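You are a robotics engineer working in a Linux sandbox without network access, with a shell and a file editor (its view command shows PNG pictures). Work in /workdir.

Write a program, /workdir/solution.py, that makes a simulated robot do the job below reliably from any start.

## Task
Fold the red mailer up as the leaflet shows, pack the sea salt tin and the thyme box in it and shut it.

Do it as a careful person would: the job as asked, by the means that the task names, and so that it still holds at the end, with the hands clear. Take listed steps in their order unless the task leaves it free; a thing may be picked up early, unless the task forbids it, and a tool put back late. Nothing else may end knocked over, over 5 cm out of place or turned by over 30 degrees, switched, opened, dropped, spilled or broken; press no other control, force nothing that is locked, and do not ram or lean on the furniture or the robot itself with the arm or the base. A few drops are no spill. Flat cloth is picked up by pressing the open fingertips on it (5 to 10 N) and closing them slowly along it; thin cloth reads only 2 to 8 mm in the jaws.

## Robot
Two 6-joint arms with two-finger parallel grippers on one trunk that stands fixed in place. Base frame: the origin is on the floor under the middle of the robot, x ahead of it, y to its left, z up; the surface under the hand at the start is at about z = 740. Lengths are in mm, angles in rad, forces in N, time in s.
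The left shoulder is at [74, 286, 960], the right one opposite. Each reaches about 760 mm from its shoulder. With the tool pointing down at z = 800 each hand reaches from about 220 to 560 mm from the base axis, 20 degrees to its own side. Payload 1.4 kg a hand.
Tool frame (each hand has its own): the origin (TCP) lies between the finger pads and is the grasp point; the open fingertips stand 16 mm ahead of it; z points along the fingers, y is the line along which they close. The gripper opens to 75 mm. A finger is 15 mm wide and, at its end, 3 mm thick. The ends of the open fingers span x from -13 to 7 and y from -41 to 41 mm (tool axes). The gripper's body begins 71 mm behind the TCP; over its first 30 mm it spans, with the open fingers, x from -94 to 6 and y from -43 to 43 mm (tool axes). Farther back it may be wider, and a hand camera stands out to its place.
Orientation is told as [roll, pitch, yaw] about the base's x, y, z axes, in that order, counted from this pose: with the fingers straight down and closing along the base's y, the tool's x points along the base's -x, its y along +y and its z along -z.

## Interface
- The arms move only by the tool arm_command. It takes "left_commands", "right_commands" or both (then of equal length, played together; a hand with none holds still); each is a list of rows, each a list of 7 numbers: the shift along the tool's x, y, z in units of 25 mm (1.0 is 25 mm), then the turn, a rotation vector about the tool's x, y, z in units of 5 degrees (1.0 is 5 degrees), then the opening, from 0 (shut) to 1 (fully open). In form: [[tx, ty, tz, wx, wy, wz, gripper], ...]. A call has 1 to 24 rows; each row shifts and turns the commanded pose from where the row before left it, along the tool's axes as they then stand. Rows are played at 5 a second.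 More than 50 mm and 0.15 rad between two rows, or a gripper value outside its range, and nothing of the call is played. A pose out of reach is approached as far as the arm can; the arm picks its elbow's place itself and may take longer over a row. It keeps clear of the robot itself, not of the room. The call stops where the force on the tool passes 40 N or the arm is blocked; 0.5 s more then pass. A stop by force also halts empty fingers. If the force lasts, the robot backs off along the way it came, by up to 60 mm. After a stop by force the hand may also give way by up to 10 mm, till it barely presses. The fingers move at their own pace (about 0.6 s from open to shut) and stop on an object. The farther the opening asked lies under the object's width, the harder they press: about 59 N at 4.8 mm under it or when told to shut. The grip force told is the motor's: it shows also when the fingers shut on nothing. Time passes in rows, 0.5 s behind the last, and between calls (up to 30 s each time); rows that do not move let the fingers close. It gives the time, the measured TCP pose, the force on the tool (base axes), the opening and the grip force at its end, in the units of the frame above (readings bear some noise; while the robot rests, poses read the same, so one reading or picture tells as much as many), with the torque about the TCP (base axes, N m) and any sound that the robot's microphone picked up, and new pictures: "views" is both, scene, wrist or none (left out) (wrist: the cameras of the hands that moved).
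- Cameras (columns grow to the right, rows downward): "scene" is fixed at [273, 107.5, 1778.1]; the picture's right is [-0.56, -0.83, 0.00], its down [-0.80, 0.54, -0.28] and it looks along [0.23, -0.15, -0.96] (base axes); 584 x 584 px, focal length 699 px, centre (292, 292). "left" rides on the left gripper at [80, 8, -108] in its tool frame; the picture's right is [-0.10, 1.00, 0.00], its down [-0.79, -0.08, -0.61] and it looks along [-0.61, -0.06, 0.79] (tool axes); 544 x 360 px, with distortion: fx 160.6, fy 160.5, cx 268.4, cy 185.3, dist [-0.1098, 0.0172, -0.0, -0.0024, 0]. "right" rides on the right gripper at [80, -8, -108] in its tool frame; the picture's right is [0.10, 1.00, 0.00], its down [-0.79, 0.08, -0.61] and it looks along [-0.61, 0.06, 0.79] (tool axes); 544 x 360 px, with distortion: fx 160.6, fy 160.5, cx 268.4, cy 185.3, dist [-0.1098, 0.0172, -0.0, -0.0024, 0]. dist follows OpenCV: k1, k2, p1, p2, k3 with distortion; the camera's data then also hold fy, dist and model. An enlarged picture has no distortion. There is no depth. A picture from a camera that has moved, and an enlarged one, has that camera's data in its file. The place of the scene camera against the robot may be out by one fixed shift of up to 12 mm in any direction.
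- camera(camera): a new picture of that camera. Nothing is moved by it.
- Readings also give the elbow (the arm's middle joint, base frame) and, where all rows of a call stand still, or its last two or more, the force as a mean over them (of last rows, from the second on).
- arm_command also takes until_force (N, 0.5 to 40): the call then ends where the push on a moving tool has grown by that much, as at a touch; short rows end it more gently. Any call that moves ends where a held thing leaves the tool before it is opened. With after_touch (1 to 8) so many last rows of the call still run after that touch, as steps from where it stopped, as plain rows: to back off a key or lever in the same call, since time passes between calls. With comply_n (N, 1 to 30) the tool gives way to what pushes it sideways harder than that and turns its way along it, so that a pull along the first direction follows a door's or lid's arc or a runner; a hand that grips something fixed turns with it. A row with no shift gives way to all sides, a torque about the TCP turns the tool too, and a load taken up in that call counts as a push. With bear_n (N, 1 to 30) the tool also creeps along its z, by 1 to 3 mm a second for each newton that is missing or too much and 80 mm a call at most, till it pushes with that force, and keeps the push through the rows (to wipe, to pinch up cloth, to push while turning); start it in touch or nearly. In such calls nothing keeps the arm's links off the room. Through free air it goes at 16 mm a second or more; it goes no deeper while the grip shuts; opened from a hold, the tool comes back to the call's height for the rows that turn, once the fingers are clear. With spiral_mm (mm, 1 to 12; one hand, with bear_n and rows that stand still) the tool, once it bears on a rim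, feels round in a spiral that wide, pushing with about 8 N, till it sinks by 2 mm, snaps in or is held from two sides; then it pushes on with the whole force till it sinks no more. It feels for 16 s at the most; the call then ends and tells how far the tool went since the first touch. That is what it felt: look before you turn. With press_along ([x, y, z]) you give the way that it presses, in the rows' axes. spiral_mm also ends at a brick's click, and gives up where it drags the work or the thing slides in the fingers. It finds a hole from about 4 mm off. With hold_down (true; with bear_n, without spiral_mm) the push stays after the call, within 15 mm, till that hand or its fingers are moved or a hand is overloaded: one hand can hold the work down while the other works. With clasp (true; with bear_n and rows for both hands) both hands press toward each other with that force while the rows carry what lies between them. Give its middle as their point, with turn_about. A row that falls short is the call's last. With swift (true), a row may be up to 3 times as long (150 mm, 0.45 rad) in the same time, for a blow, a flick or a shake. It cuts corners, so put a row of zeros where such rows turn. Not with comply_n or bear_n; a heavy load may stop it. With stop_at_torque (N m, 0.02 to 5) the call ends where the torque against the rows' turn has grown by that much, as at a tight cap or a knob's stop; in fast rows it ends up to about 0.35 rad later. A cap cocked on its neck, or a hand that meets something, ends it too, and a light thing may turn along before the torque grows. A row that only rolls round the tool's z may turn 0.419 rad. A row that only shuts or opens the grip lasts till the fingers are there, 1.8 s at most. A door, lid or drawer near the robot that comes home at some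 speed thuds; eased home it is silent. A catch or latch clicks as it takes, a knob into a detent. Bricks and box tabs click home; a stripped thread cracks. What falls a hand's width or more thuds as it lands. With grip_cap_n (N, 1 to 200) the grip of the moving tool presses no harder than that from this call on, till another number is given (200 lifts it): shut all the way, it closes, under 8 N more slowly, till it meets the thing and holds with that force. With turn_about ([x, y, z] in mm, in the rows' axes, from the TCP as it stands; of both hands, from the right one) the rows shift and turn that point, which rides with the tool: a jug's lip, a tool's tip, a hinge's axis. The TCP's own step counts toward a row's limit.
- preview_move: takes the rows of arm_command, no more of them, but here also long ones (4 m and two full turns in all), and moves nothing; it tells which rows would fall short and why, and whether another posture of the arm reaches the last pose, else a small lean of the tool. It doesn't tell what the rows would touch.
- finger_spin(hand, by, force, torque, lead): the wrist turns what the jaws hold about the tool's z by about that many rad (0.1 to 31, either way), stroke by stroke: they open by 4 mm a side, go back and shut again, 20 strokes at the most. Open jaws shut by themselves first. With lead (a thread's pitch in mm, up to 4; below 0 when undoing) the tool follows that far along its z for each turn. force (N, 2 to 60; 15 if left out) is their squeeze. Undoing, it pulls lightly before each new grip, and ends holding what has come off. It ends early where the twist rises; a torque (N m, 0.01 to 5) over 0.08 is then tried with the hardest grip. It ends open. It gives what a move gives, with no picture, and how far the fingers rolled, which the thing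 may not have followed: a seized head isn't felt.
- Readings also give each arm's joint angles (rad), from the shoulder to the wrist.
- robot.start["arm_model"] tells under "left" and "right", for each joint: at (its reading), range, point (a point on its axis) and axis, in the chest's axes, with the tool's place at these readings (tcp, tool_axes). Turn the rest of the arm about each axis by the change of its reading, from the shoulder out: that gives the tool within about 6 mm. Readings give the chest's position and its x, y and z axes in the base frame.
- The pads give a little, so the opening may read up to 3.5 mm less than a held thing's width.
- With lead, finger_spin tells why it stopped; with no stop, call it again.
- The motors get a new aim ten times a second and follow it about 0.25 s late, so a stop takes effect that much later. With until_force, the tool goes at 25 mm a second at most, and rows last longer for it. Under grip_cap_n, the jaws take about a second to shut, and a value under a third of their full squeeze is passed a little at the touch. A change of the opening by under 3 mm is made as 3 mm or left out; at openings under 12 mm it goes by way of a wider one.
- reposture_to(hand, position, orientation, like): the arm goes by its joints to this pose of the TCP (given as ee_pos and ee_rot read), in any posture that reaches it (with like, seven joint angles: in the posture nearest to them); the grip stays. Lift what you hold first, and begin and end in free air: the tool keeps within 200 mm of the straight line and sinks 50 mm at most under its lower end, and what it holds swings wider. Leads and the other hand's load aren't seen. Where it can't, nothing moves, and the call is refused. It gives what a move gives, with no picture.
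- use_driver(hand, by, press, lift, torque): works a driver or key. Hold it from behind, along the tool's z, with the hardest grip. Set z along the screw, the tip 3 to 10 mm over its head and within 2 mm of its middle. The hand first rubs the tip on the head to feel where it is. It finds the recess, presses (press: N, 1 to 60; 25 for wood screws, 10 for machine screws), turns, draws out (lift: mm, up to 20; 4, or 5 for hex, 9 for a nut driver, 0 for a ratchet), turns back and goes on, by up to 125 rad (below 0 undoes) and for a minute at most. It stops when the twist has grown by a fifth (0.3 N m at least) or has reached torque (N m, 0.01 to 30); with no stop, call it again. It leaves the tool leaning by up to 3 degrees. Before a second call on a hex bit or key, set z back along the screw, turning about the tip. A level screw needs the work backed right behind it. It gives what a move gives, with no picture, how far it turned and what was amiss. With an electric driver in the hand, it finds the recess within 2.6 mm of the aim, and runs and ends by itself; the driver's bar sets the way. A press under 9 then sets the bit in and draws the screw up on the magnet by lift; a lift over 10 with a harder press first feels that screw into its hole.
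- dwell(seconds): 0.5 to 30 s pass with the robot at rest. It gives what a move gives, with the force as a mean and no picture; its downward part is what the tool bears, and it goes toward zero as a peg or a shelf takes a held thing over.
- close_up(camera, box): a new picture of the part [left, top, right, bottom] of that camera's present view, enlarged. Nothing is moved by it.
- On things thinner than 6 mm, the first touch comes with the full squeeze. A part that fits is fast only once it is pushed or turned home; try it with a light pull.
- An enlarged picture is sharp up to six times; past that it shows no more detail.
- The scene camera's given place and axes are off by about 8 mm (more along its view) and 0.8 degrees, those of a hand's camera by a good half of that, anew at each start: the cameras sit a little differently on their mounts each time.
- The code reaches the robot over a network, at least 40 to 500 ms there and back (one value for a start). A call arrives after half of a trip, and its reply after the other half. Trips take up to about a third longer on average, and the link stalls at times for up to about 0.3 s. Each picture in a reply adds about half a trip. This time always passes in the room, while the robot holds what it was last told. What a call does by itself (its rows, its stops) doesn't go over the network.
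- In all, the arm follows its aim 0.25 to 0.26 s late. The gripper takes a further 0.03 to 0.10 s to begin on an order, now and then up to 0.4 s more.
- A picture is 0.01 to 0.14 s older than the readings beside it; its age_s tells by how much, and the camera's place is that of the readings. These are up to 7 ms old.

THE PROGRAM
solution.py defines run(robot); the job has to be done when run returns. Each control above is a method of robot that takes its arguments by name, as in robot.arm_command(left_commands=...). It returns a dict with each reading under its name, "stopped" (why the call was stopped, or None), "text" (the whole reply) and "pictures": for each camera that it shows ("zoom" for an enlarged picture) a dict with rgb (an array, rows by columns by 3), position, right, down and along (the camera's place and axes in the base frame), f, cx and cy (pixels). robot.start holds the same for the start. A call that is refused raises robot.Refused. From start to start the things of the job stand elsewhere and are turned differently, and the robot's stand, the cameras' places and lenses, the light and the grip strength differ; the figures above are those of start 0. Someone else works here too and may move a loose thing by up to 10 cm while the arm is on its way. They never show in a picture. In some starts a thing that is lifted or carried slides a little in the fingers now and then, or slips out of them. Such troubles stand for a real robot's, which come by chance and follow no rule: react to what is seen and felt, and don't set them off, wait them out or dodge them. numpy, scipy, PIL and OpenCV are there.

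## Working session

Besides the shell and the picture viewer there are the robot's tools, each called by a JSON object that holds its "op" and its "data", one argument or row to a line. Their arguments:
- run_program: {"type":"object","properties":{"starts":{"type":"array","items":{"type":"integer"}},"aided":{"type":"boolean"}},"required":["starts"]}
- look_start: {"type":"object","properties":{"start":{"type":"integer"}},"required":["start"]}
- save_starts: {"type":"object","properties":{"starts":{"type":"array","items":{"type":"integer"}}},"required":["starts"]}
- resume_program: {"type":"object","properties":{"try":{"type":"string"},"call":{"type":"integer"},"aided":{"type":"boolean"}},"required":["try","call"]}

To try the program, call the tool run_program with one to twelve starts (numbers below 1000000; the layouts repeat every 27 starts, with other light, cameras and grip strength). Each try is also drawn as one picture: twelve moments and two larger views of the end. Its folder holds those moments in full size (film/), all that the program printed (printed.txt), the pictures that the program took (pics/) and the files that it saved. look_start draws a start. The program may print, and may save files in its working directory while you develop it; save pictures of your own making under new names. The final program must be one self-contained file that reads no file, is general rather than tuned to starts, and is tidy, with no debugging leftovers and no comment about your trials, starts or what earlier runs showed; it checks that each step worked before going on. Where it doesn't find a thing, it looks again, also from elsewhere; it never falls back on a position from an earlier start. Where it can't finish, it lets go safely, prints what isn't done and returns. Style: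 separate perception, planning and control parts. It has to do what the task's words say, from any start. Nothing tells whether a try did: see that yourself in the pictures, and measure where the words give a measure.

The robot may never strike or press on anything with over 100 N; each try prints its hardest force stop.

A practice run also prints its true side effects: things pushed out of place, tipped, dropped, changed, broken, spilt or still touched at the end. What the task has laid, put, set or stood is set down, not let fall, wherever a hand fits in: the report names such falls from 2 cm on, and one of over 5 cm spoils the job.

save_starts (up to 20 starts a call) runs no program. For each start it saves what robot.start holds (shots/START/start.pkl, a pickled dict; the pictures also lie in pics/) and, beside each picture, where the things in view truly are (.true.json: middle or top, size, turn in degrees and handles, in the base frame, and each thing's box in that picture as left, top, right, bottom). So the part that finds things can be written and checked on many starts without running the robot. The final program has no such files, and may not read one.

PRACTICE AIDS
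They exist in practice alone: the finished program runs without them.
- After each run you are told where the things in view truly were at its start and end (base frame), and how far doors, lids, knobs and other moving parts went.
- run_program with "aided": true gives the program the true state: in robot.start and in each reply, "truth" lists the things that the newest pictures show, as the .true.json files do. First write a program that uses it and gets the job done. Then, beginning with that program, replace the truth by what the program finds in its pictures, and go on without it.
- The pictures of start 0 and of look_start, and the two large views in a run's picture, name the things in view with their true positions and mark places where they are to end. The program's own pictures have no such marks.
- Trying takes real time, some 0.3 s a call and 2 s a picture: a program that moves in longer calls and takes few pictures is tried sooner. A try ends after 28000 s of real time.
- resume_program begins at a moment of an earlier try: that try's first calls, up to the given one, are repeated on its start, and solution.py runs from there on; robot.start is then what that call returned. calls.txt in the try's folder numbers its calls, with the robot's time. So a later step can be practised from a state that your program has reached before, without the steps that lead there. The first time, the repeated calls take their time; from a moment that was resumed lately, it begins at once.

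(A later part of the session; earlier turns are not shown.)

```bash
cd /workdir && ./mk.sh dev/h.py && timeout 500 python3 off/dry2.py "[9]" "[(250,700,0)]" 23 2>&1 | tail -8 | cut -c1-200; python3 -m pyflakes solution.py 2>/dev/null | head; cat src/see2.py
```

```text
9 250 0 7 break_back body=-1r:lid@lift_45
9 250 0 8 raise_back tab=-3l@touch41 body=1l:wingL@lift_45 fing=-1l:wingL@lift_45
9 250 0 11 lift_side tab=1r@lift_444
9 250 0 12 roll_side body=-1r:tuck@stand51 fing=-1r:outerR@latch468
9 250 0 15 lift_side tab=1l@lift_444
9 250 0 16 roll_side body=-1l:tuck@stand51 fing=-1l:outerL@latch468
9 250 0 17 pack body=-0l:tuck@stand51
9 250 0 18 pack body=-0r:tuck@stand51


def ground(cell, height):
    """A table of points at a height over the counter and its surroundings."""
    return np.stack(np.meshgrid(np.arange(100, 900, cell), np.arange(-640, 640, cell), COUNTER + height,
                                indexing='ij'), -1)[:, :, 0]


CELL = 4
MAP = ground(CELL, 0)


def mosaic(views, points):
    """The views' median colour at the points, each view's counted from the counter's own; zero where none sees."""
    counter = ground(20, 0)[12:28, 14:50]
    layers = []
    for view in views:
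        colours = view.colours(counter).reshape(-1, 3)
        colours = colours[colours[:, 0] - colours[:, 1] < 0.3]
        if len(colours) > 20:
            layers.append(view.colours(points) - np.median(colours, 0))
    return np.ma.median(np.ma.masked_invalid(layers or [np.nan * points]), 0).filled(0).astype(np.float32)


def label_border(item):
    """Points along the four sides of an item's label, and their outward normals."""
    half, along = np.array([*item.label, 0]) / 2, np.linspace(-0.85, 0.85, 12)[:, None]
    normals = np.array([X, Y, -X, -Y])[:, None]
    return (normals + along * np.cross(Z, normals)) * half + ITEM_HEIGHT * Z, normals


def label_contrast(views, item, where, widths):
    """Along the four sides of the label, how much brighter than its rim the views show it; nan where hidden."""
    points, normals = label_border(item)
    steps = np.hstack([np.repeat(normals * width, points.shape[1], 1) for width in widths])
    points = np.tile(points, (1, len(widths), 1))
    pairs = apply(where, np.vstack([points - steps, points + steps]))
    return np.hstack([np.zeros((4, 4))] + [np.subtract(*np.split(view.colours(pairs)[..., 0], 2)) for view in views])


def clarity(contrast, scale=0.5):
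    return np.nanmean(np.tanh(contrast / scale), 1).mean()


# Steps (x, y, z, yaw) in which an item is sought. In the hand, the last is along the camera's line of sight.
LYING = np.array([(4, 0, 0, 0), (0, 4, 0, 0), (0, 0, 0, 6)])
IN_HAND = np.array([(0, 0, 1.5, 0), (0, 3, 0, 0), (1, 0, 0, 0), (0, 3, -1.35, 0)])
ROUND_ITEM = corners((-55, -65, 0), (55, 65, ITEM_HEIGHT))


def fit_item(views, item, where, steps):
    """The pose near a guess at which the item's label shows best, and how clearly it does, allowing for glare."""
    def moved(counts):
        *way, yaw = list(counts.values()) @ steps
        return where @ pose(turn(Z, yaw), way)

    def contrast(counts, widths=(0.7, 1.5, 2.5)):
        return label_contrast(views, item, moved(counts), widths)

    ones = dict.fromkeys(range(len(steps)), 1)
    grid = [{**dict.fromkeys(ones, 0), 0: a, 1: b} for a in range(-4, 5) for b in range(-5, 6)]
    seeds = sorted(grid, key=lambda counts: clarity(contrast(counts, (2, 3, 4))))[-4:]
    fits = [climb(lambda counts: clarity(contrast(counts)), seed, ones, 4) for seed in seeds]
    best = max(fits, key=lambda fit: fit[1])[0]
    return moved(best), clarity(contrast(best), np.clip(0.6 * np.nanpercentile(contrast(best), 75), 0.08, 0.5))


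def search_item(view, item):
    """The pose on the counter at which a view best shows a label with a rim of the item's colour, and how well."""
    points = ground(2.5, ITEM_HEIGHT)
    colours = mosaic([view], points)
    hue = colours @ np.float32(item.hue)
    patch = np.stack(np.mgrid[-55:56:2.5, -55:56:2.5, 0:1], -1)[:, :, 0]
    found = []
    for yaw in range(0, 180, 6):
        local = (patch @ turn(Z, yaw))[..., :2]
        beyond = np.dstack([local, -local]) - np.tile(item.label, 2) / 2
        rim, margin = np.abs(beyond.max(2) - 2.5) < 2, np.abs(beyond.max(2) + 3) < 2
        sides = [(rim & part, margin & part) for part in np.moveaxis(beyond == beyond.max(2, keepdims=True), 2, 0)]
        contrast = np.min([cv2.filter2D(colours[..., 0], -1, b / b.sum() - a / a.sum()) for a, b in sides], 0)
        tint = np.minimum(cv2.filter2D(hue, -1, rim / rim.sum()),
                          cv2.filter2D(hue, -1, rim / rim.sum() - margin / margin.sum()))
        match = np.minimum(contrast, 3 * tint)
        found.append((place(*points.reshape(-1, 3)[match.argmax(), :2], yaw), match.max()))
    return max(found, key=lambda pair: pair[1])


def cell_of(points):
    cells = np.round((points[:, :2] - MAP[0, 0, :2]) / CELL).astype(int)
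    return tuple(cells.clip(0, np.subtract(MAP.shape[:2], 1)).T)


def cover(points, margin=0):
    """The cells of the map within a margin of the points' convex hull."""
    mask = np.ones(MAP.shape[:2], np.uint8)
    paint(mask, (points[:, 1::-1] - MAP[0, 0, 1::-1]) / CELL, 0)
    return room_from(mask == 0) <= margin


def room_from(mask):
    """For each cell of the map, the distance to the nearest cell of the mask."""
    return CELL * cv2.distanceTransform(np.uint8(~mask), cv2.DIST_L2, 5)


def map_counter(views, state, places):
    """The x of the counter's near edge, and the cells taken by things that are no part of the job."""
    colours = cv2.medianBlur(mosaic(views, MAP), 5)
    light = colours.mean(2)
    coloured = np.ptp(colours, axis=2) > 0.25
    profile = np.median(light[:, 60:-60], 1)[:90]
    edge = MAP[2 + np.argmax(profile[4:] - profile[:-4]), 0, 0]
    taken = (cv2.morphologyEx(light.clip(0), cv2.MORPH_TOPHAT, np.ones((41, 1))) > 0.17) | coloured
    taken &= MAP[..., 0] > edge + 16
    for outline in footprint(state):
        taken &= ~cover(outline, 12)
    for where in places:
        taken &= ~cover(where[None, :3, 3], 80)
    count, labels = cv2.connectedComponents(np.uint8(taken))
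    return edge, taken & (np.bincount(labels[coloured], minlength=count)[labels] > 30)
```

```bash
cd /workdir && rm -rf src_083 && cp -r src src_083; df -h /workdir | tail -1
```

```text
/dev/vda        252G  6.3G   75G   8% /
```

{"op": "run_program", "data": {
  "starts": [56,54,55,60,61,90,37,38,39,42,49,131],
  "aided": true
}}

```text
start 56: the program ran to its end; ended at 1114 s after 617 calls; force stops 0; side effects: none; picture: runs/083_start56/film.png
truly, at the start (base frame, mm): red mailer middle [312.0, -124.0, 741.0], turned -119.0 degrees; sea salt tin middle [503.0, 97.0, 749.0], turned -165.0 degrees; red mailer inside top [316.0, -126.0, 743.0], turned -119.0 degrees; thyme box middle [262.0, -390.0, 749.0], turned 76.0 degrees; red mailer right back ear middle [332.0, -258.0, 741.0], turned to 0.0 degrees (shut 90.0, open 0.0); red mailer right inner wall middle [223.0, -288.0, 741.0], turned to 0.0 degrees (shut 90.0, open 0.0); red mailer right wall top middle [239.0, -258.0, 741.0], turned to 0.0 degrees (shut 90.0, open 0.0); red mailer right outer wall middle [255.0, -229.0, 741.0], turned to -0.0 degrees (shut 90.0, open 0.0); red mailer right lid wing middle [409.0, -290.0, 741.0], turned to 0.0 degrees (shut 90.0, open 0.0); bamboo tray middle [400.0, 430.0, 750.0], turned -90.0 degrees; red mailer back wall middle [385.0, -164.0, 741.0], turned to -0.0 degrees (shut 90.0, open 0.0); red mailer right front ear middle [189.0, -180.0, 741.0], turned to -0.0 degrees (shut 90.0, open 0.0); red mailer lid middle [457.0, -203.0, 741.0], turned to -0.0 degrees (shut 90.0, open 0.0); red mailer tuck flap middle [525.0, -240.0, 741.0], turned to -0.0 degrees (shut 90.0, open 0.0); red mailer front wall middle [240.0, -85.0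, 741.0], turned to 0.0 degrees (shut 90.0, open 0.0); red mailer left back ear middle [435.0, -68.0, 741.0], turned to 0.0 degrees (shut 90.0, open 0.0)
truly, at the end (base frame, mm): red mailer middle [431.0, -1.0, 741.0], turned -91.0 degrees; sea salt tin middle [440.0, 34.0, 752.0], turned 179.0 degrees; red mailer inside top [435.0, -1.0, 743.0], turned -91.0 degrees; thyme box middle [436.0, -34.0, 752.0], turned 180.0 degrees; red mailer right wall top middle [430.0, -86.0, 802.0], turned to 93.4 degrees (shut 90.0, open 0.0); red mailer left wall top middle [433.0, 85.0, 802.0], turned to 91.2 degrees (shut 90.0, open 0.0); red mailer right outer wall middle [430.0, -89.0, 772.0], turned to 89.6 degrees (shut 90.0, open 0.0); red mailer right back ear middle [459.0, -86.0, 770.0], turned to 89.5 degrees (shut 90.0, open 0.0); red mailer left outer wall middle [433.0, 88.0, 772.0], turned to 89.5 degrees (shut 90.0, open 0.0); red mailer left back ear middle [461.0, 84.0, 770.0], turned to 89.5 degrees (shut 90.0, open 0.0); red mailer right inner wall middle [430.0, -82.0, 772.0], turned to 85.9 degrees (shut 90.0, open 0.0); red mailer left inner wall middle [433.0, 81.0, 772.0], turned to 88.1 degrees (shut 90.0, open 0.0); red mailer right lid wing middle [431.0, -74.0, 778.0], turned to 98.4 degrees (shut 90.0, open 0.0); red mailer right front ear middle [400.0, -85.0, 771.0], turned to 89.5 degrees (shut 90.0, open 0.0); red mailer left front ear middle [403.0, 85.0, 771.0], turned to 89.4 degrees (shut 90.0, open 0.0); bamboo tray middle [400.0, 430.0, 750.0], turned -90.0 degrees
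truly, parts that move: red mailer right back ear turns from 90 (shut) to 0 (open) degrees: 0 at the start, -35.3 to 158 on the way, 89.5 at the end; red mailer right inner wall turns from 90 (shut) to 0 (open) degrees: 0 at the start, 0 to 111.1 on the way, 85.9 at the end; red mailer right wall top turns from 90 (shut) to 0 (open) degrees: 0 at the start, -0.1 to 98.3 on the way, 93.4 at the end; red mailer right outer wall turns from 90 (shut) to 0 (open) degrees: -0 at the start, -0.2 to 90.4 on the way, 89.6 at the end; red mailer right lid wing turns from 90 (shut) to 0 (open) degrees: 0 at the start, 0 to 167.2 on the way, 98.4 at the end; red mailer back wall turns from 90 (shut) to 0 (open) degrees: -0 at the start, -0 to 148.6 on the way, 90.6 at the end; red mailer right front ear turns from 90 (shut) to 0 (open) degrees: -0 at the start, -22.6 to 154.5 on the way, 89.5 at the end; red mailer lid turns from 90 (shut) to 0 (open) degrees: -0 at the start, -35.5 to 91.5 on the way, 91.5 at the end
cal0.93 | DONE n=617

start 54: the program ran to its end; ended at 1061 s after 629 calls; force stops 0; side effects: none; picture: runs/083_start54/film.png
truly, at the start (base frame, mm): red mailer middle [473.0, -49.0, 741.0], turned -97.0 degrees; sea salt tin middle [374.0, 216.0, 749.0], turned -77.0 degrees; red mailer inside top [477.0, -50.0, 743.0], turned -97.0 degrees; thyme box middle [426.0, -377.0, 749.0], turned 42.0 degrees; red mailer left front ear middle [406.0, 68.0, 741.0], turned to -0.0 degrees (shut 90.0, open 0.0); red mailer front wall middle [391.0, -39.0, 741.0], turned to 0.0 degrees (shut 90.0, open 0.0); red mailer left outer wall middle [488.0, 69.0, 741.0], turned to -0.0 degrees (shut 90.0, open 0.0); red mailer left wall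 top middle [493.0, 103.0, 741.0], turned to 0.0 degrees (shut 90.0, open 0.0); grooved side middle [389.0, -605.0, 764.0], turned 90.0 degrees; red mailer right front ear middle [379.0, -146.0, 741.0], turned to -0.0 degrees (shut 90.0, open 0.0); red mailer left inner wall middle [497.0, 136.0, 741.0], turned to 0.0 degrees (shut 90.0, open 0.0); grooved side middle [460.0, -605.0, 764.0], turned -90.0 degrees; red mailer right outer wall middle [458.0, -167.0, 741.0], turned to -0.0 degrees (shut 90.0, open 0.0); red mailer left back ear middle [568.0, 48.0, 741.0], turned to 0.0 degrees (shut 90.0, open 0.0); red mailer back wall middle [556.0, -60.0, 741.0], turned to -0.0 degrees (shut 90.0, open 0.0); red mailer right wall top middle [454.0, -201.0, 741.0], turned to 0.0 degrees (shut 90.0, open 0.0)
truly, at the end (base frame, mm): red mailer middle [429.0, -2.0, 741.0], turned -91.0 degrees; sea salt tin middle [435.0, 33.0, 752.0], turned -3.0 degrees; thyme box middle [433.0, -39.0, 752.0], turned -1.0 degrees; red mailer right wall top middle [427.0, -87.0, 802.0], turned to 93.6 degrees (shut 90.0, open 0.0); red mailer left wall top middle [431.0, 84.0, 802.0], turned to 91.2 degrees (shut 90.0, open 0.0); red mailer right outer wall middle [427.0, -90.0, 772.0], turned to 89.6 degrees (shut 90.0, open 0.0); red mailer left outer wall middle [431.0, 87.0, 772.0], turned to 89.5 degrees (shut 90.0, open 0.0); red mailer right inner wall middle [427.0, -83.0, 772.0], turned to 85.7 degrees (shut 90.0, open 0.0); red mailer right lid wing middle [428.0, -78.0, 778.0], turned to 92.6 degrees (shut 90.0, open 0.0); red mailer left inner wall middle [431.0, 80.0, 772.0], turned to 88.1 degrees (shut 90.0, open 0.0); red mailer left lid wing middle [432.0, 73.0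, 778.0], turned to 96.1 degrees (shut 90.0, open 0.0); red mailer left front ear middle [401.0, 84.0, 771.0], turned to 89.4 degrees (shut 90.0, open 0.0); red mailer lid middle [429.0, -2.0, 800.0], turned to 91.5 degrees (shut 90.0, open 0.0); red mailer back wall middle [481.0, -3.0, 772.0], turned to 91.1 degrees (shut 90.0, open 0.0); red mailer tuck flap middle [379.0, 0.0, 771.0], turned to 88.1 degrees (shut 90.0, open 0.0); red mailer front wall middle [376.0, 0.0, 772.0], turned to 89.3 degrees (shut 90.0, open 0.0)
truly, parts that move: red mailer left front ear turns from 90 (shut) to 0 (open) degrees: -0 at the start, -24.1 to 150.8 on the way, 89.4 at the end; red mailer front wall turns from 90 (shut) to 0 (open) degrees: 0 at the start, 0 to 146.8 on the way, 89.3 at the end; red mailer left outer wall turns from 90 (shut) to 0 (open) degrees: -0 at the start, -0 to 90.4 on the way, 89.5 at the end; red mailer left wall top turns from 90 (shut) to 0 (open) degrees: 0 at the start, -0.2 to 98.2 on the way, 91.2 at the end; red mailer right front ear turns from 90 (shut) to 0 (open) degrees: -0 at the start, -24.1 to 156 on the way, 89.5 at the end; red mailer left inner wall turns from 90 (shut) to 0 (open) degrees: 0 at the start, 0 to 111.5 on the way, 88.1 at the end; red mailer right outer wall turns from 90 (shut) to 0 (open) degrees: -0 at the start, -0.2 to 90.5 on the way, 89.6 at the end; red mailer left back ear turns from 90 (shut) to 0 (open) degrees: 0 at the start, -30.1 to 159.9 on the way, 90 at the end
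cal0.96 | 17!pick:the sea salt tin has moved | 17#2 | DONE n=629

start 55: the program ran to its end; ended at 1086 s after 630 calls; force stops 0; side effects: none; picture: runs/083_start55/film.png
truly, at the start (base frame, mm): red mailer middle [418.0, 39.0, 741.0], turned -77.0 degrees; sea salt tin middle [410.0, 328.0, 749.0], turned 42.0 degrees; red mailer inside top [422.0, 39.0, 743.0], turned -77.0 degrees; thyme box middle [574.0, -185.0, 749.0], turned 106.0 degrees; red mailer left wall top middle [383.0, 187.0, 741.0], turned to 0.0 degrees (shut 90.0, open 0.0); red mailer left inner wall middle [376.0, 220.0, 741.0], turned to 0.0 degrees (shut 90.0, open 0.0); red mailer left outer wall middle [391.0, 154.0, 741.0], turned to -0.0 degrees (shut 90.0, open 0.0); red mailer left back ear middle [473.0, 162.0, 741.0], turned to 0.0 degrees (shut 90.0, open 0.0); red mailer left front ear middle [314.0, 125.0, 741.0], turned to -0.0 degrees (shut 90.0, open 0.0); grooved side middle [390.0, -505.0, 764.0], turned 90.0 degrees; red mailer left lid wing middle [556.0, 173.0, 741.0], turned to 0.0 degrees (shut 90.0, open 0.0); red mailer back wall middle [499.0, 57.0, 741.0], turned to -0.0 degrees (shut 90.0, open 0.0); red mailer front wall middle [337.0, 20.0, 741.0], turned to 0.0 degrees (shut 90.0, open 0.0); grooved side middle [460.0, -505.0, 764.0], turned -90.0 degrees; red mailer lid middle [578.0, 76.0, 741.0], turned to -0.0 degrees (shut 90.0, open 0.0); red mailer right back ear middle [522.0, -48.0, 741.0], turned to 0.0 degrees (shut 90.0, open 0.0)
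truly, at the end (base frame, mm): red mailer middle [424.0, 1.0, 741.0], turned -90.0 degrees; sea salt tin middle [430.0, 37.0, 752.0], turned -1.0 degrees; red mailer inside top [428.0, 1.0, 743.0], turned -90.0 degrees; thyme box middle [429.0, -30.0, 752.0], turned -179.0 degrees; red mailer right wall top middle [423.0, -84.0, 802.0], turned to 93.5 degrees (shut 90.0, open 0.0); red mailer left wall top middle [424.0, 86.0, 803.0], turned to 90.4 degrees (shut 90.0, open 0.0); red mailer right outer wall middle [423.0, -88.0, 772.0], turned to 89.6 degrees (shut 90.0, open 0.0); red mailer right back ear middle [452.0, -84.0, 770.0], turned to 89.5 degrees (shut 90.0, open 0.0); red mailer left outer wall middle [424.0, 89.0, 772.0], turned to 89.5 degrees (shut 90.0, open 0.0); red mailer left back ear middle [453.0, 86.0, 770.0], turned to 89.5 degrees (shut 90.0, open 0.0); red mailer right inner wall middle [423.0, -81.0, 772.0], turned to 85.9 degrees (shut 90.0, open 0.0); red mailer right lid wing middle [425.0, -75.0, 778.0], turned to 92.3 degrees (shut 90.0, open 0.0); red mailer left inner wall middle [424.0, 82.0, 772.0], turned to 88.9 degrees (shut 90.0, open 0.0); red mailer left lid wing middle [425.0, 76.0, 778.0], turned to 94.7 degrees (shut 90.0, open 0.0); red mailer right front ear middle [393.0, -84.0, 771.0], turned to 89.5 degrees (shut 90.0, open 0.0); red mailer left front ear middle [394.0, 86.0, 771.0], turned to 89.5 degrees (shut 90.0, open 0.0)
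truly, parts that move: red mailer left wall top turns from 90 (shut) to 0 (open) degrees: 0 at the start, 0 to 98.2 on the way, 90.4 at the end; red mailer left inner wall turns from 90 (shut) to 0 (open) degrees: 0 at the start, 0 to 103.1 on the way, 88.9 at the end; red mailer left outer wall turns from 90 (shut) to 0 (open) degrees: -0 at the start, -0 to 90.3 on the way, 89.5 at the end; red mailer left back ear turns from 90 (shut) to 0 (open) degrees: 0 at the start, -25.9 to 160 on the way, 89.5 at the end; red mailer left front ear turns from 90 (shut) to 0 (open) degrees: -0 at the start, -25.1 to 151 on the way, 89.5 at the end; red mailer left lid wing turns from 90 (shut) to 0 (open) degrees: 0 at the start, -20.2 to 170.7 on the way, 94.7 at the end; red mailer back wall turns from 90 (shut) to 0 (open) degrees: -0 at the start, -0 to 145.7 on the way, 91.3 at the end; red mailer front wall turns from 90 (shut) to 0 (open) degrees: 0 at the start, 0 to 147.1 on the way, 89.3 at the end
cal0.92 | 18!pick:the thyme box has moved | 18#2 | DONE n=630

start 60: the program ran to its end; ended at 1052 s after 624 calls; force stops 0; side effects: none; picture: runs/083_start60/film.png
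truly, at the start (base frame, mm): red mailer middle [354.0, 18.0, 741.0], turned -96.0 degrees; sea salt tin middle [536.0, 215.0, 749.0], turned 65.0 degrees; red mailer inside top [358.0, 18.0, 743.0], turned -96.0 degrees; thyme box middle [386.0, -290.0, 749.0], turned -129.0 degrees; red mailer right inner wall middle [335.0, -167.0, 741.0], turned to 0.0 degrees (shut 90.0, open 0.0); red mailer right wall top middle [339.0, -134.0, 741.0], turned to 0.0 degrees (shut 90.0, open 0.0); red mailer right outer wall middle [342.0, -100.0, 741.0], turned to -0.0 degrees (shut 90.0, open 0.0); red mailer right front ear middle [262.0, -81.0, 741.0], turned to -0.0 degrees (shut 90.0, open 0.0); red mailer right back ear middle [424.0, -97.0, 741.0], turned to 0.0 degrees (shut 90.0, open 0.0); red mailer front wall middle [271.0, 26.0, 741.0], turned to -0.0 degrees (shut 90.0, open 0.0); bamboo tray middle [449.0, 530.0, 750.0], turned -90.0 degrees; red mailer back wall middle [436.0, 10.0, 741.0], turned to -0.0 degrees (shut 90.0, open 0.0); red mailer right lid wing middle [508.0, -97.0, 741.0], turned to 0.0 degrees (shut 90.0, open 0.0); red mailer left inner wall middle [372.0, 203.0, 741.0], turned to 0.0 degrees (shut 90.0, open 0.0); red mailer lid middle [517.0, 2.0, 741.0], turned to -0.0 degrees (shut 90.0, open 0.0); red mailer left front ear middle [283.0, 134.0, 741.0], turned to -0.0 degrees (shut 90.0, open 0.0)
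truly, at the end (base frame, mm): red mailer middle [424.0, 3.0, 741.0], turned -89.0 degrees; sea salt tin middle [431.0, 41.0, 752.0], turned -1.0 degrees; red mailer inside top [428.0, 3.0, 743.0], turned -89.0 degrees; thyme box middle [429.0, -30.0, 752.0], turned -178.0 degrees; red mailer right wall top middle [425.0, -82.0, 802.0], turned to 92.7 degrees (shut 90.0, open 0.0); red mailer left wall top middle [423.0, 89.0, 803.0], turned to 89.2 degrees (shut 90.0, open 0.0); red mailer right outer wall middle [425.0, -85.0, 772.0], turned to 89.6 degrees (shut 90.0, open 0.0); red mailer right back ear middle [454.0, -81.0, 770.0], turned to 89.5 degrees (shut 90.0, open 0.0); red mailer left outer wall middle [423.0, 92.0, 772.0], turned to 89.5 degrees (shut 90.0, open 0.0); red mailer right inner wall middle [425.0, -78.0, 772.0], turned to 86.6 degrees (shut 90.0, open 0.0); red mailer right lid wing middle [426.0, -72.0, 778.0], turned to 93.6 degrees (shut 90.0, open 0.0); red mailer left back ear middle [452.0, 89.0, 770.0], turned to 89.5 degrees (shut 90.0, open 0.0); red mailer right front ear middle [395.0, -82.0, 771.0], turned to 89.5 degrees (shut 90.0, open 0.0); red mailer left inner wall middle [423.0, 85.0, 773.0], turned to 90.1 degrees (shut 90.0, open 0.0); red mailer left lid wing middle [424.0, 78.0, 778.0], turned to 96.2 degrees (shut 90.0, open 0.0); red mailer left front ear middle [393.0, 88.0, 771.0], turned to 89.4 degrees (shut 90.0, open 0.0)
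truly, parts that move: red mailer right inner wall turns from 90 (shut) to 0 (open) degrees: 0 at the start, 0 to 111.2 on the way, 86.6 at the end; red mailer right wall top turns from 90 (shut) to 0 (open) degrees: 0 at the start, -0.4 to 98.1 on the way, 92.7 at the end; red mailer right outer wall turns from 90 (shut) to 0 (open) degrees: -0 at the start, -0.1 to 90.4 on the way, 89.6 at the end; red mailer right front ear turns from 90 (shut) to 0 (open) degrees: -0 at the start, -25.6 to 154.3 on the way, 89.5 at the end; red mailer right back ear turns from 90 (shut) to 0 (open) degrees: 0 at the start, -39.1 to 154.8 on the way, 89.5 at the end; red mailer front wall turns from 90 (shut) to 0 (open) degrees: -0 at the start, -0 to 147.3 on the way, 89.3 at the end; red mailer back wall turns from 90 (shut) to 0 (open) degrees: -0 at the start, -0 to 149.5 on the way, 91.3 at the end; red mailer right lid wing turns from 90 (shut) to 0 (open) degrees: 0 at the start, 0 to 164.8 on the way, 93.6 at the end
cal0.93 | DONE n=624

start 61: the program ran to its end; ended at 1340 s after 666 calls; force stops 1, the hardest at 40 N; side effects: none; picture: runs/083_start61/film.png
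truly, at the start (base frame, mm): red mailer middle [482.0, -90.0, 741.0], turned -92.0 degrees; sea salt tin middle [514.0, 221.0, 749.0], turned 95.0 degrees; red mailer inside top [486.0, -90.0, 743.0], turned -92.0 degrees; thyme box middle [637.0, -289.0, 749.0], turned -11.0 degrees; grooved side middle [389.0, -605.0, 764.0], turned 90.0 degrees; red mailer left front ear middle [404.0, 21.0, 741.0], turned to -0.0 degrees (shut 90.0, open 0.0); grooved side middle [460.0, -605.0, 764.0], turned -90.0 degrees; red mailer left wall top middle [487.0, 63.0, 741.0], turned to 0.0 degrees (shut 90.0, open 0.0); red mailer left inner wall middle [488.0, 96.0, 741.0], turned to 0.0 degrees (shut 90.0, open 0.0); red mailer left outer wall middle [486.0, 29.0, 741.0], turned to -0.0 degrees (shut 90.0, open 0.0); red mailer front wall middle [400.0, -87.0, 741.0], turned to 0.0 degrees (shut 90.0, open 0.0); red mailer left back ear middle [567.0, 16.0, 741.0], turned to 0.0 degrees (shut 90.0, open 0.0); carved tile middle [549.0, -590.0, 748.0], turned -96.0 degrees; carved tile middle [549.0, -670.0, 748.0], turned -86.0 degrees; red mailer right front ear middle [397.0, -195.0, 741.0], turned to -0.0 degrees (shut 90.0, open 0.0); red mailer back wall middle [565.0, -92.0, 741.0], turned to -0.0 degrees (shut 90.0, open 0.0)
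truly, at the end (base frame, mm): red mailer middle [413.0, 5.0, 741.0], turned -91.0 degrees; red mailer inside top [417.0, 5.0, 743.0], turned -91.0 degrees; red mailer left wall top middle [415.0, 91.0, 802.0], turned to 93.5 degrees (shut 90.0, open 0.0); red mailer right wall top middle [411.0, -80.0, 802.0], turned to 93.4 degrees (shut 90.0, open 0.0); red mailer left outer wall middle [415.0, 94.0, 772.0], turned to 89.6 degrees (shut 90.0, open 0.0); red mailer left inner wall middle [415.0, 87.0, 772.0], turned to 85.8 degrees (shut 90.0, open 0.0); red mailer left lid wing middle [416.0, 82.0, 778.0], turned to 91.7 degrees (shut 90.0, open 0.0); red mailer right outer wall middle [411.0, -83.0, 772.0], turned to 89.6 degrees (shut 90.0, open 0.0); red mailer right back ear middle [440.0, -80.0, 770.0], turned to 89.5 degrees (shut 90.0, open 0.0); red mailer left front ear middle [385.0, 91.0, 771.0], turned to 89.5 degrees (shut 90.0, open 0.0); red mailer right inner wall middle [411.0, -76.0, 772.0], turned to 86.0 degrees (shut 90.0, open 0.0); red mailer right lid wing middle [413.0, -71.0, 778.0], turned to 90.6 degrees (shut 90.0, open 0.0); red mailer lid middle [414.0, 5.0, 800.0], turned to 91.4 degrees (shut 90.0, open 0.0); red mailer back wall middle [465.0, 4.0, 772.0], turned to 91.1 degrees (shut 90.0, open 0.0); red mailer tuck flap middle [363.0, 7.0, 771.0], turned to 88.2 degrees (shut 90.0, open 0.0); red mailer front wall middle [360.0, 7.0, 772.0], turned to 89.3 degrees (shut 90.0, open 0.0)
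truly, parts that move: red mailer left front ear turns from 90 (shut) to 0 (open) degrees: -0 at the start, -24.6 to 152.3 on the way, 89.5 at the end; red mailer left wall top turns from 90 (shut) to 0 (open) degrees: 0 at the start, -0.2 to 98.2 on the way, 93.5 at the end; red mailer left inner wall turns from 90 (shut) to 0 (open) degrees: 0 at the start, -0.2 to 111.4 on the way, 85.8 at the end; red mailer left outer wall turns from 90 (shut) to 0 (open) degrees: -0 at the start, -0.1 to 90.4 on the way, 89.6 at the end; red mailer front wall turns from 90 (shut) to 0 (open) degrees: 0 at the start, 0 to 146.9 on the way, 89.3 at the end; red mailer left back ear turns from 90 (shut) to 0 (open) degrees: 0 at the start, -27.9 to 153.6 on the way, 89.5 at the end; red mailer right front ear turns from 90 (shut) to 0 (open) degrees: -0 at the start, -24.6 to 157.9 on the way, 89.5 at the end; red mailer back wall turns from 90 (shut) to 0 (open) degrees: -0 at the start, -0.2 to 146.6 on the way, 91.1 at the end
cal0.96 | 17!carry_in:the mailer has moved | 17#2 | DONE n=666

start 90: the program ran to its end; ended at 937 s after 513 calls; force stops 1, the hardest at 123 N; side effects: none; picture: runs/083_start90/film.png
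truly, at the start (base frame, mm): red mailer middle [419.0, -27.0, 741.0], turned -90.0 degrees; sea salt tin middle [388.0, 272.0, 749.0], turned 149.0 degrees; red mailer inside top [423.0, -27.0, 743.0], turned -90.0 degrees; thyme box middle [570.0, -240.0, 749.0], turned -82.0 degrees; red mailer left inner wall middle [419.0, 160.0, 741.0], turned to 0.0 degrees (shut 90.0, open 0.0); red mailer left wall top middle [419.0, 126.0, 741.0], turned to 0.0 degrees (shut 90.0, open 0.0); red mailer left front ear middle [337.0, 81.0, 741.0], turned to -0.0 degrees (shut 90.0, open 0.0); red mailer left outer wall middle [419.0, 92.0, 741.0], turned to -0.0 degrees (shut 90.0, open 0.0); grooved side middle [340.0, -555.0, 764.0], turned 90.0 degrees; red mailer left back ear middle [501.0, 81.0, 741.0], turned to 0.0 degrees (shut 90.0, open 0.0); grooved side middle [410.0, -555.0, 764.0], turned -90.0 degrees; red mailer front wall middle [336.0, -27.0, 741.0], turned to 0.0 degrees (shut 90.0, open 0.0); red mailer left lid wing middle [584.0, 73.0, 741.0], turned to 0.0 degrees (shut 90.0, open 0.0); red mailer back wall middle [502.0, -27.0, 741.0], turned to -0.0 degrees (shut 90.0, open 0.0); carved tile middle [500.0, -540.0, 748.0], turned -96.0 degrees; carved tile middle [500.0, -620.0, 748.0], turned -86.0 degrees
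truly, at the end (base frame, mm): red mailer middle [321.0, 339.0, 741.0], turned 177.0 degrees; sea salt tin middle [352.0, 344.0, 752.0], turned 90.0 degrees; red mailer inside top [321.0, 335.0, 743.0], turned 177.0 degrees; thyme box middle [376.0, -351.0, 749.0], turned -9.0 degrees; red mailer left wall top middle [406.0, 335.0, 802.0], turned to 93.5 degrees (shut 90.0, open 0.0); red mailer left lid wing middle [418.0, 282.0, 854.0], turned to -8.3 degrees (shut 90.0, open 0.0); red mailer left front ear middle [408.0, 365.0, 771.0], turned to 89.5 degrees (shut 90.0, open 0.0); red mailer left inner wall middle [403.0, 336.0, 772.0], turned to 85.8 degrees (shut 90.0, open 0.0); red mailer left outer wall middle [410.0, 335.0, 772.0], turned to 89.6 degrees (shut 90.0, open 0.0); red mailer lid middle [319.0, 289.0, 853.0], turned to 0.6 degrees (shut 90.0, open 0.0); red mailer tuck flap middle [319.0, 292.0, 931.0], turned to 1.1 degrees (shut 90.0, open 0.0); red mailer left back ear middle [405.0, 306.0, 770.0], turned to 89.5 degrees (shut 90.0, open 0.0); red mailer front wall middle [324.0, 392.0, 772.0], turned to 90.1 degrees (shut 90.0, open 0.0); red mailer back wall middle [319.0, 287.0, 772.0], turned to 91.0 degrees (shut 90.0, open 0.0); red mailer right wall top middle [236.0, 343.0, 802.0], turned to 93.4 degrees (shut 90.0, open 0.0); red mailer right lid wing middle [220.0, 294.0, 854.0], turned to 0.8 degrees (shut 90.0, open 0.0)
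truly, parts that move: red mailer left inner wall turns from 90 (shut) to 0 (open) degrees: 0 at the start, 0 to 111.6 on the way, 85.8 at the end; red mailer left wall top turns from 90 (shut) to 0 (open) degrees: 0 at the start, -0.1 to 98.2 on the way, 93.5 at the end; red mailer left front ear turns from 90 (shut) to 0 (open) degrees: -0 at the start, -25.6 to 152.8 on the way, 89.5 at the end; red mailer left outer wall turns from 90 (shut) to 0 (open) degrees: -0 at the start, -0 to 90.4 on the way, 89.6 at the end; red mailer left back ear turns from 90 (shut) to 0 (open) degrees: 0 at the start, -25.3 to 160.5 on the way, 89.5 at the end; red mailer front wall turns from 90 (shut) to 0 (open) degrees: 0 at the start, 0 to 147.3 on the way, 90.1 at the end; red mailer left lid wing turns from 90 (shut) to 0 (open) degrees: 0 at the start, -20.4 to 0.9 on the way, -8.3 at the end; red mailer back wall turns from 90 (shut) to 0 (open) degrees: -0 at the start, -0 to 145.5 on the way, 91 at the end
cal0.97 | 18!carry_in:the mailer has moved | 18#2 | 18!hold_front:the mailer has moved | 18#3 | 18!hold_front:the mailer has moved | 18#4 | 18!hold_front:a pose was out of reach | 18#5 | 18!hold_front:stopped in row 4 (right hand): force at 123 N (the readings  | FAILED 18 stopped in row 4 (right hand): the force n=513

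start 37: the program ran to its end; ended at 1303 s after 607 calls; force stops 0; side effects: none; picture: runs/083_start37/film.png
truly, at the start (base frame, mm): red mailer middle [364.0, 23.0, 741.0], turned -74.0 degrees; sea salt tin middle [519.0, 289.0, 749.0], turned -152.0 degrees; red mailer inside top [368.0, 25.0, 743.0], turned -74.0 degrees; thyme box middle [482.0, -246.0, 749.0], turned -106.0 degrees; grooved side middle [339.0, -505.0, 764.0], turned 90.0 degrees; grooved side middle [410.0, -505.0, 764.0], turned -90.0 degrees; carved tile middle [499.0, -490.0, 748.0], turned -96.0 degrees; carved tile middle [499.0, -570.0, 748.0], turned -86.0 degrees; carved tile middle [579.0, -530.0, 748.0], turned -88.0 degrees; marble mold base middle [470.0, -760.0, 758.0], turned -90.0 degrees; bamboo tray middle [450.0, 580.0, 750.0], turned -90.0 degrees; red mailer left inner wall middle [313.0, 202.0, 741.0], turned to 0.0 degrees (shut 90.0, open 0.0); red mailer right inner wall middle [416.0, -155.0, 741.0], turned to 0.0 degrees (shut 90.0, open 0.0); red mailer left wall top middle [322.0, 170.0, 741.0], turned to 0.0 degrees (shut 90.0, open 0.0); red mailer right wall top middle [406.0, -123.0, 741.0], turned to 0.0 degrees (shut 90.0, open 0.0); red mailer left outer wall middle [331.0, 138.0, 741.0], turned to -0.0 degrees (shut 90.0, open 0.0)
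truly, at the end (base frame, mm): red mailer middle [416.0, 6.0, 741.0], turned -90.0 degrees; sea salt tin middle [415.0, 39.0, 752.0], turned 180.0 degrees; red mailer inside top [420.0, 6.0, 743.0], turned -90.0 degrees; thyme box middle [418.0, -28.0, 752.0], turned -179.0 degrees; red mailer right wall top middle [416.0, -79.0, 803.0], turned to 86.6 degrees (shut 90.0, open 0.0); red mailer left wall top middle [415.0, 91.0, 802.0], turned to 92.7 degrees (shut 90.0, open 0.0); red mailer right outer wall middle [416.0, -82.0, 772.0], turned to 89.6 degrees (shut 90.0, open 0.0); red mailer right back ear middle [445.0, -79.0, 770.0], turned to 89.5 degrees (shut 90.0, open 0.0); red mailer right inner wall middle [416.0, -75.0, 773.0], turned to 92.7 degrees (shut 90.0, open 0.0); red mailer left outer wall middle [415.0, 95.0, 772.0], turned to 89.6 degrees (shut 90.0, open 0.0); red mailer right lid wing middle [417.0, -69.0, 778.0], turned to 95.4 degrees (shut 90.0, open 0.0); red mailer left back ear middle [444.0, 91.0, 770.0], turned to 89.5 degrees (shut 90.0, open 0.0); red mailer right front ear middle [386.0, -79.0, 771.0], turned to 89.5 degrees (shut 90.0, open 0.0); red mailer left inner wall middle [415.0, 87.0, 772.0], turned to 86.6 degrees (shut 90.0, open 0.0); red mailer left lid wing middle [417.0, 81.0, 778.0], turned to 96.0 degrees (shut 90.0, open 0.0); red mailer left front ear middle [385.0, 91.0, 771.0], turned to 89.5 degrees (shut 90.0, open 0.0)
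truly, parts that move: red mailer left inner wall turns from 90 (shut) to 0 (open) degrees: 0 at the start, 0 to 111.4 on the way, 86.6 at the end; red mailer right inner wall turns from 90 (shut) to 0 (open) degrees: 0 at the start, 0 to 111.8 on the way, 92.7 at the end; red mailer left wall top turns from 90 (shut) to 0 (open) degrees: 0 at the start, -0.5 to 98.2 on the way, 92.7 at the end; red mailer right wall top turns from 90 (shut) to 0 (open) degrees: 0 at the start, -0.2 to 97.6 on the way, 86.6 at the end; red mailer left outer wall turns from 90 (shut) to 0 (open) degrees: -0 at the start, -0.1 to 90.4 on the way, 89.6 at the end; red mailer left back ear turns from 90 (shut) to 0 (open) degrees: 0 at the start, -22.9 to 161.7 on the way, 89.5 at the end; red mailer back wall turns from 90 (shut) to 0 (open) degrees: -0 at the start, -0 to 144.6 on the way, 91 at the end; red mailer right back ear turns from 90 (shut) to 0 (open) degrees: 0 at the start, -22.9 to 156 on the way, 89.5 at the end
cal0.94 | 18!pick:the thyme box has moved | 18#2 | DONE n=607

start 38: the program ran to its end; ended at 1006 s after 584 calls; force stops 0; side effects: none; picture: runs/083_start38/film.png
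truly, at the start (base frame, mm): red mailer middle [390.0, -9.0, 741.0], turned -103.0 degrees; sea salt tin middle [539.0, 203.0, 749.0], turned 22.0 degrees; red mailer inside top [394.0, -10.0, 743.0], turned -103.0 degrees; thyme box middle [446.0, -418.0, 749.0], turned 39.0 degrees; bamboo tray middle [450.0, 480.0, 750.0], turned -90.0 degrees; red mailer right wall top middle [355.0, -158.0, 741.0], turned to 0.0 degrees (shut 90.0, open 0.0); red mailer right inner wall middle [347.0, -190.0, 741.0], turned to 0.0 degrees (shut 90.0, open 0.0); red mailer right front ear middle [286.0, -96.0, 741.0], turned to -0.0 degrees (shut 90.0, open 0.0); red mailer right outer wall middle [362.0, -125.0, 741.0], turned to -0.0 degrees (shut 90.0, open 0.0); red mailer right back ear middle [444.0, -133.0, 741.0], turned to 0.0 degrees (shut 90.0, open 0.0); red mailer front wall middle [309.0, 10.0, 741.0], turned to 0.0 degrees (shut 90.0, open 0.0); red mailer back wall middle [471.0, -28.0, 741.0], turned to -0.0 degrees (shut 90.0, open 0.0); red mailer right lid wing middle [527.0, -144.0, 741.0], turned to 0.0 degrees (shut 90.0, open 0.0); red mailer left front ear middle [335.0, 115.0, 741.0], turned to -0.0 degrees (shut 90.0, open 0.0); red mailer lid middle [550.0, -47.0, 741.0], turned to -0.0 degrees (shut 90.0, open 0.0); red mailer left inner wall middle [433.0, 172.0, 741.0], turned to 0.0 degrees (shut 90.0, open 0.0)
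truly, at the end (base frame, mm): red mailer middle [424.0, 2.0, 741.0], turned -91.0 degrees; sea salt tin middle [426.0, 37.0, 752.0], turned -2.0 degrees; red mailer inside top [428.0, 2.0, 743.0], turned -91.0 degrees; thyme box middle [428.0, -30.0, 752.0], turned -1.0 degrees; red mailer left wall top middle [426.0, 87.0, 802.0], turned to 93.7 degrees (shut 90.0, open 0.0); red mailer right wall top middle [422.0, -83.0, 802.0], turned to 93.7 degrees (shut 90.0, open 0.0); red mailer left outer wall middle [426.0, 90.0, 772.0], turned to 89.6 degrees (shut 90.0, open 0.0); red mailer right outer wall middle [422.0, -87.0, 772.0], turned to 89.6 degrees (shut 90.0, open 0.0); red mailer right back ear middle [451.0, -84.0, 770.0], turned to 89.5 degrees (shut 90.0, open 0.0); red mailer left back ear middle [455.0, 86.0, 770.0], turned to 89.5 degrees (shut 90.0, open 0.0); red mailer left inner wall middle [426.0, 83.0, 772.0], turned to 85.6 degrees (shut 90.0, open 0.0); red mailer right inner wall middle [422.0, -80.0, 772.0], turned to 85.7 degrees (shut 90.0, open 0.0); red mailer left lid wing middle [427.0, 78.0, 778.0], turned to 91.9 degrees (shut 90.0, open 0.0); red mailer right lid wing middle [423.0, -74.0, 778.0], turned to 94.0 degrees (shut 90.0, open 0.0); red mailer left front ear middle [396.0, 88.0, 771.0], turned to 89.5 degrees (shut 90.0, open 0.0); red mailer right front ear middle [392.0, -82.0, 771.0], turned to 89.5 degrees (shut 90.0, open 0.0)
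truly, parts that move: red mailer right wall top turns from 90 (shut) to 0 (open) degrees: 0 at the start, -0.2 to 98.1 on the way, 93.7 at the end; red mailer right inner wall turns from 90 (shut) to 0 (open) degrees: 0 at the start, 0 to 111.2 on the way, 85.7 at the end; red mailer right front ear turns from 90 (shut) to 0 (open) degrees: -0 at the start, -23.9 to 158.2 on the way, 89.5 at the end; red mailer right outer wall turns from 90 (shut) to 0 (open) degrees: -0 at the start, -0.4 to 90.4 on the way, 89.6 at the end; red mailer right back ear turns from 90 (shut) to 0 (open) degrees: 0 at the start, -26.8 to 151.6 on the way, 89.5 at the end; red mailer front wall turns from 90 (shut) to 0 (open) degrees: 0 at the start, 0 to 146.7 on the way, 89.3 at the end; red mailer back wall turns from 90 (shut) to 0 (open) degrees: -0 at the start, -0.1 to 146 on the way, 91.1 at the end; red mailer right lid wing turns from 90 (shut) to 0 (open) degrees: 0 at the start, 0 to 168.7 on the way, 94 at the end
cal0.98 | DONE n=584

start 39: the program ran to its end; ended at 996 s after 588 calls; force stops 0; side effects: none; picture: runs/083_start39/film.png
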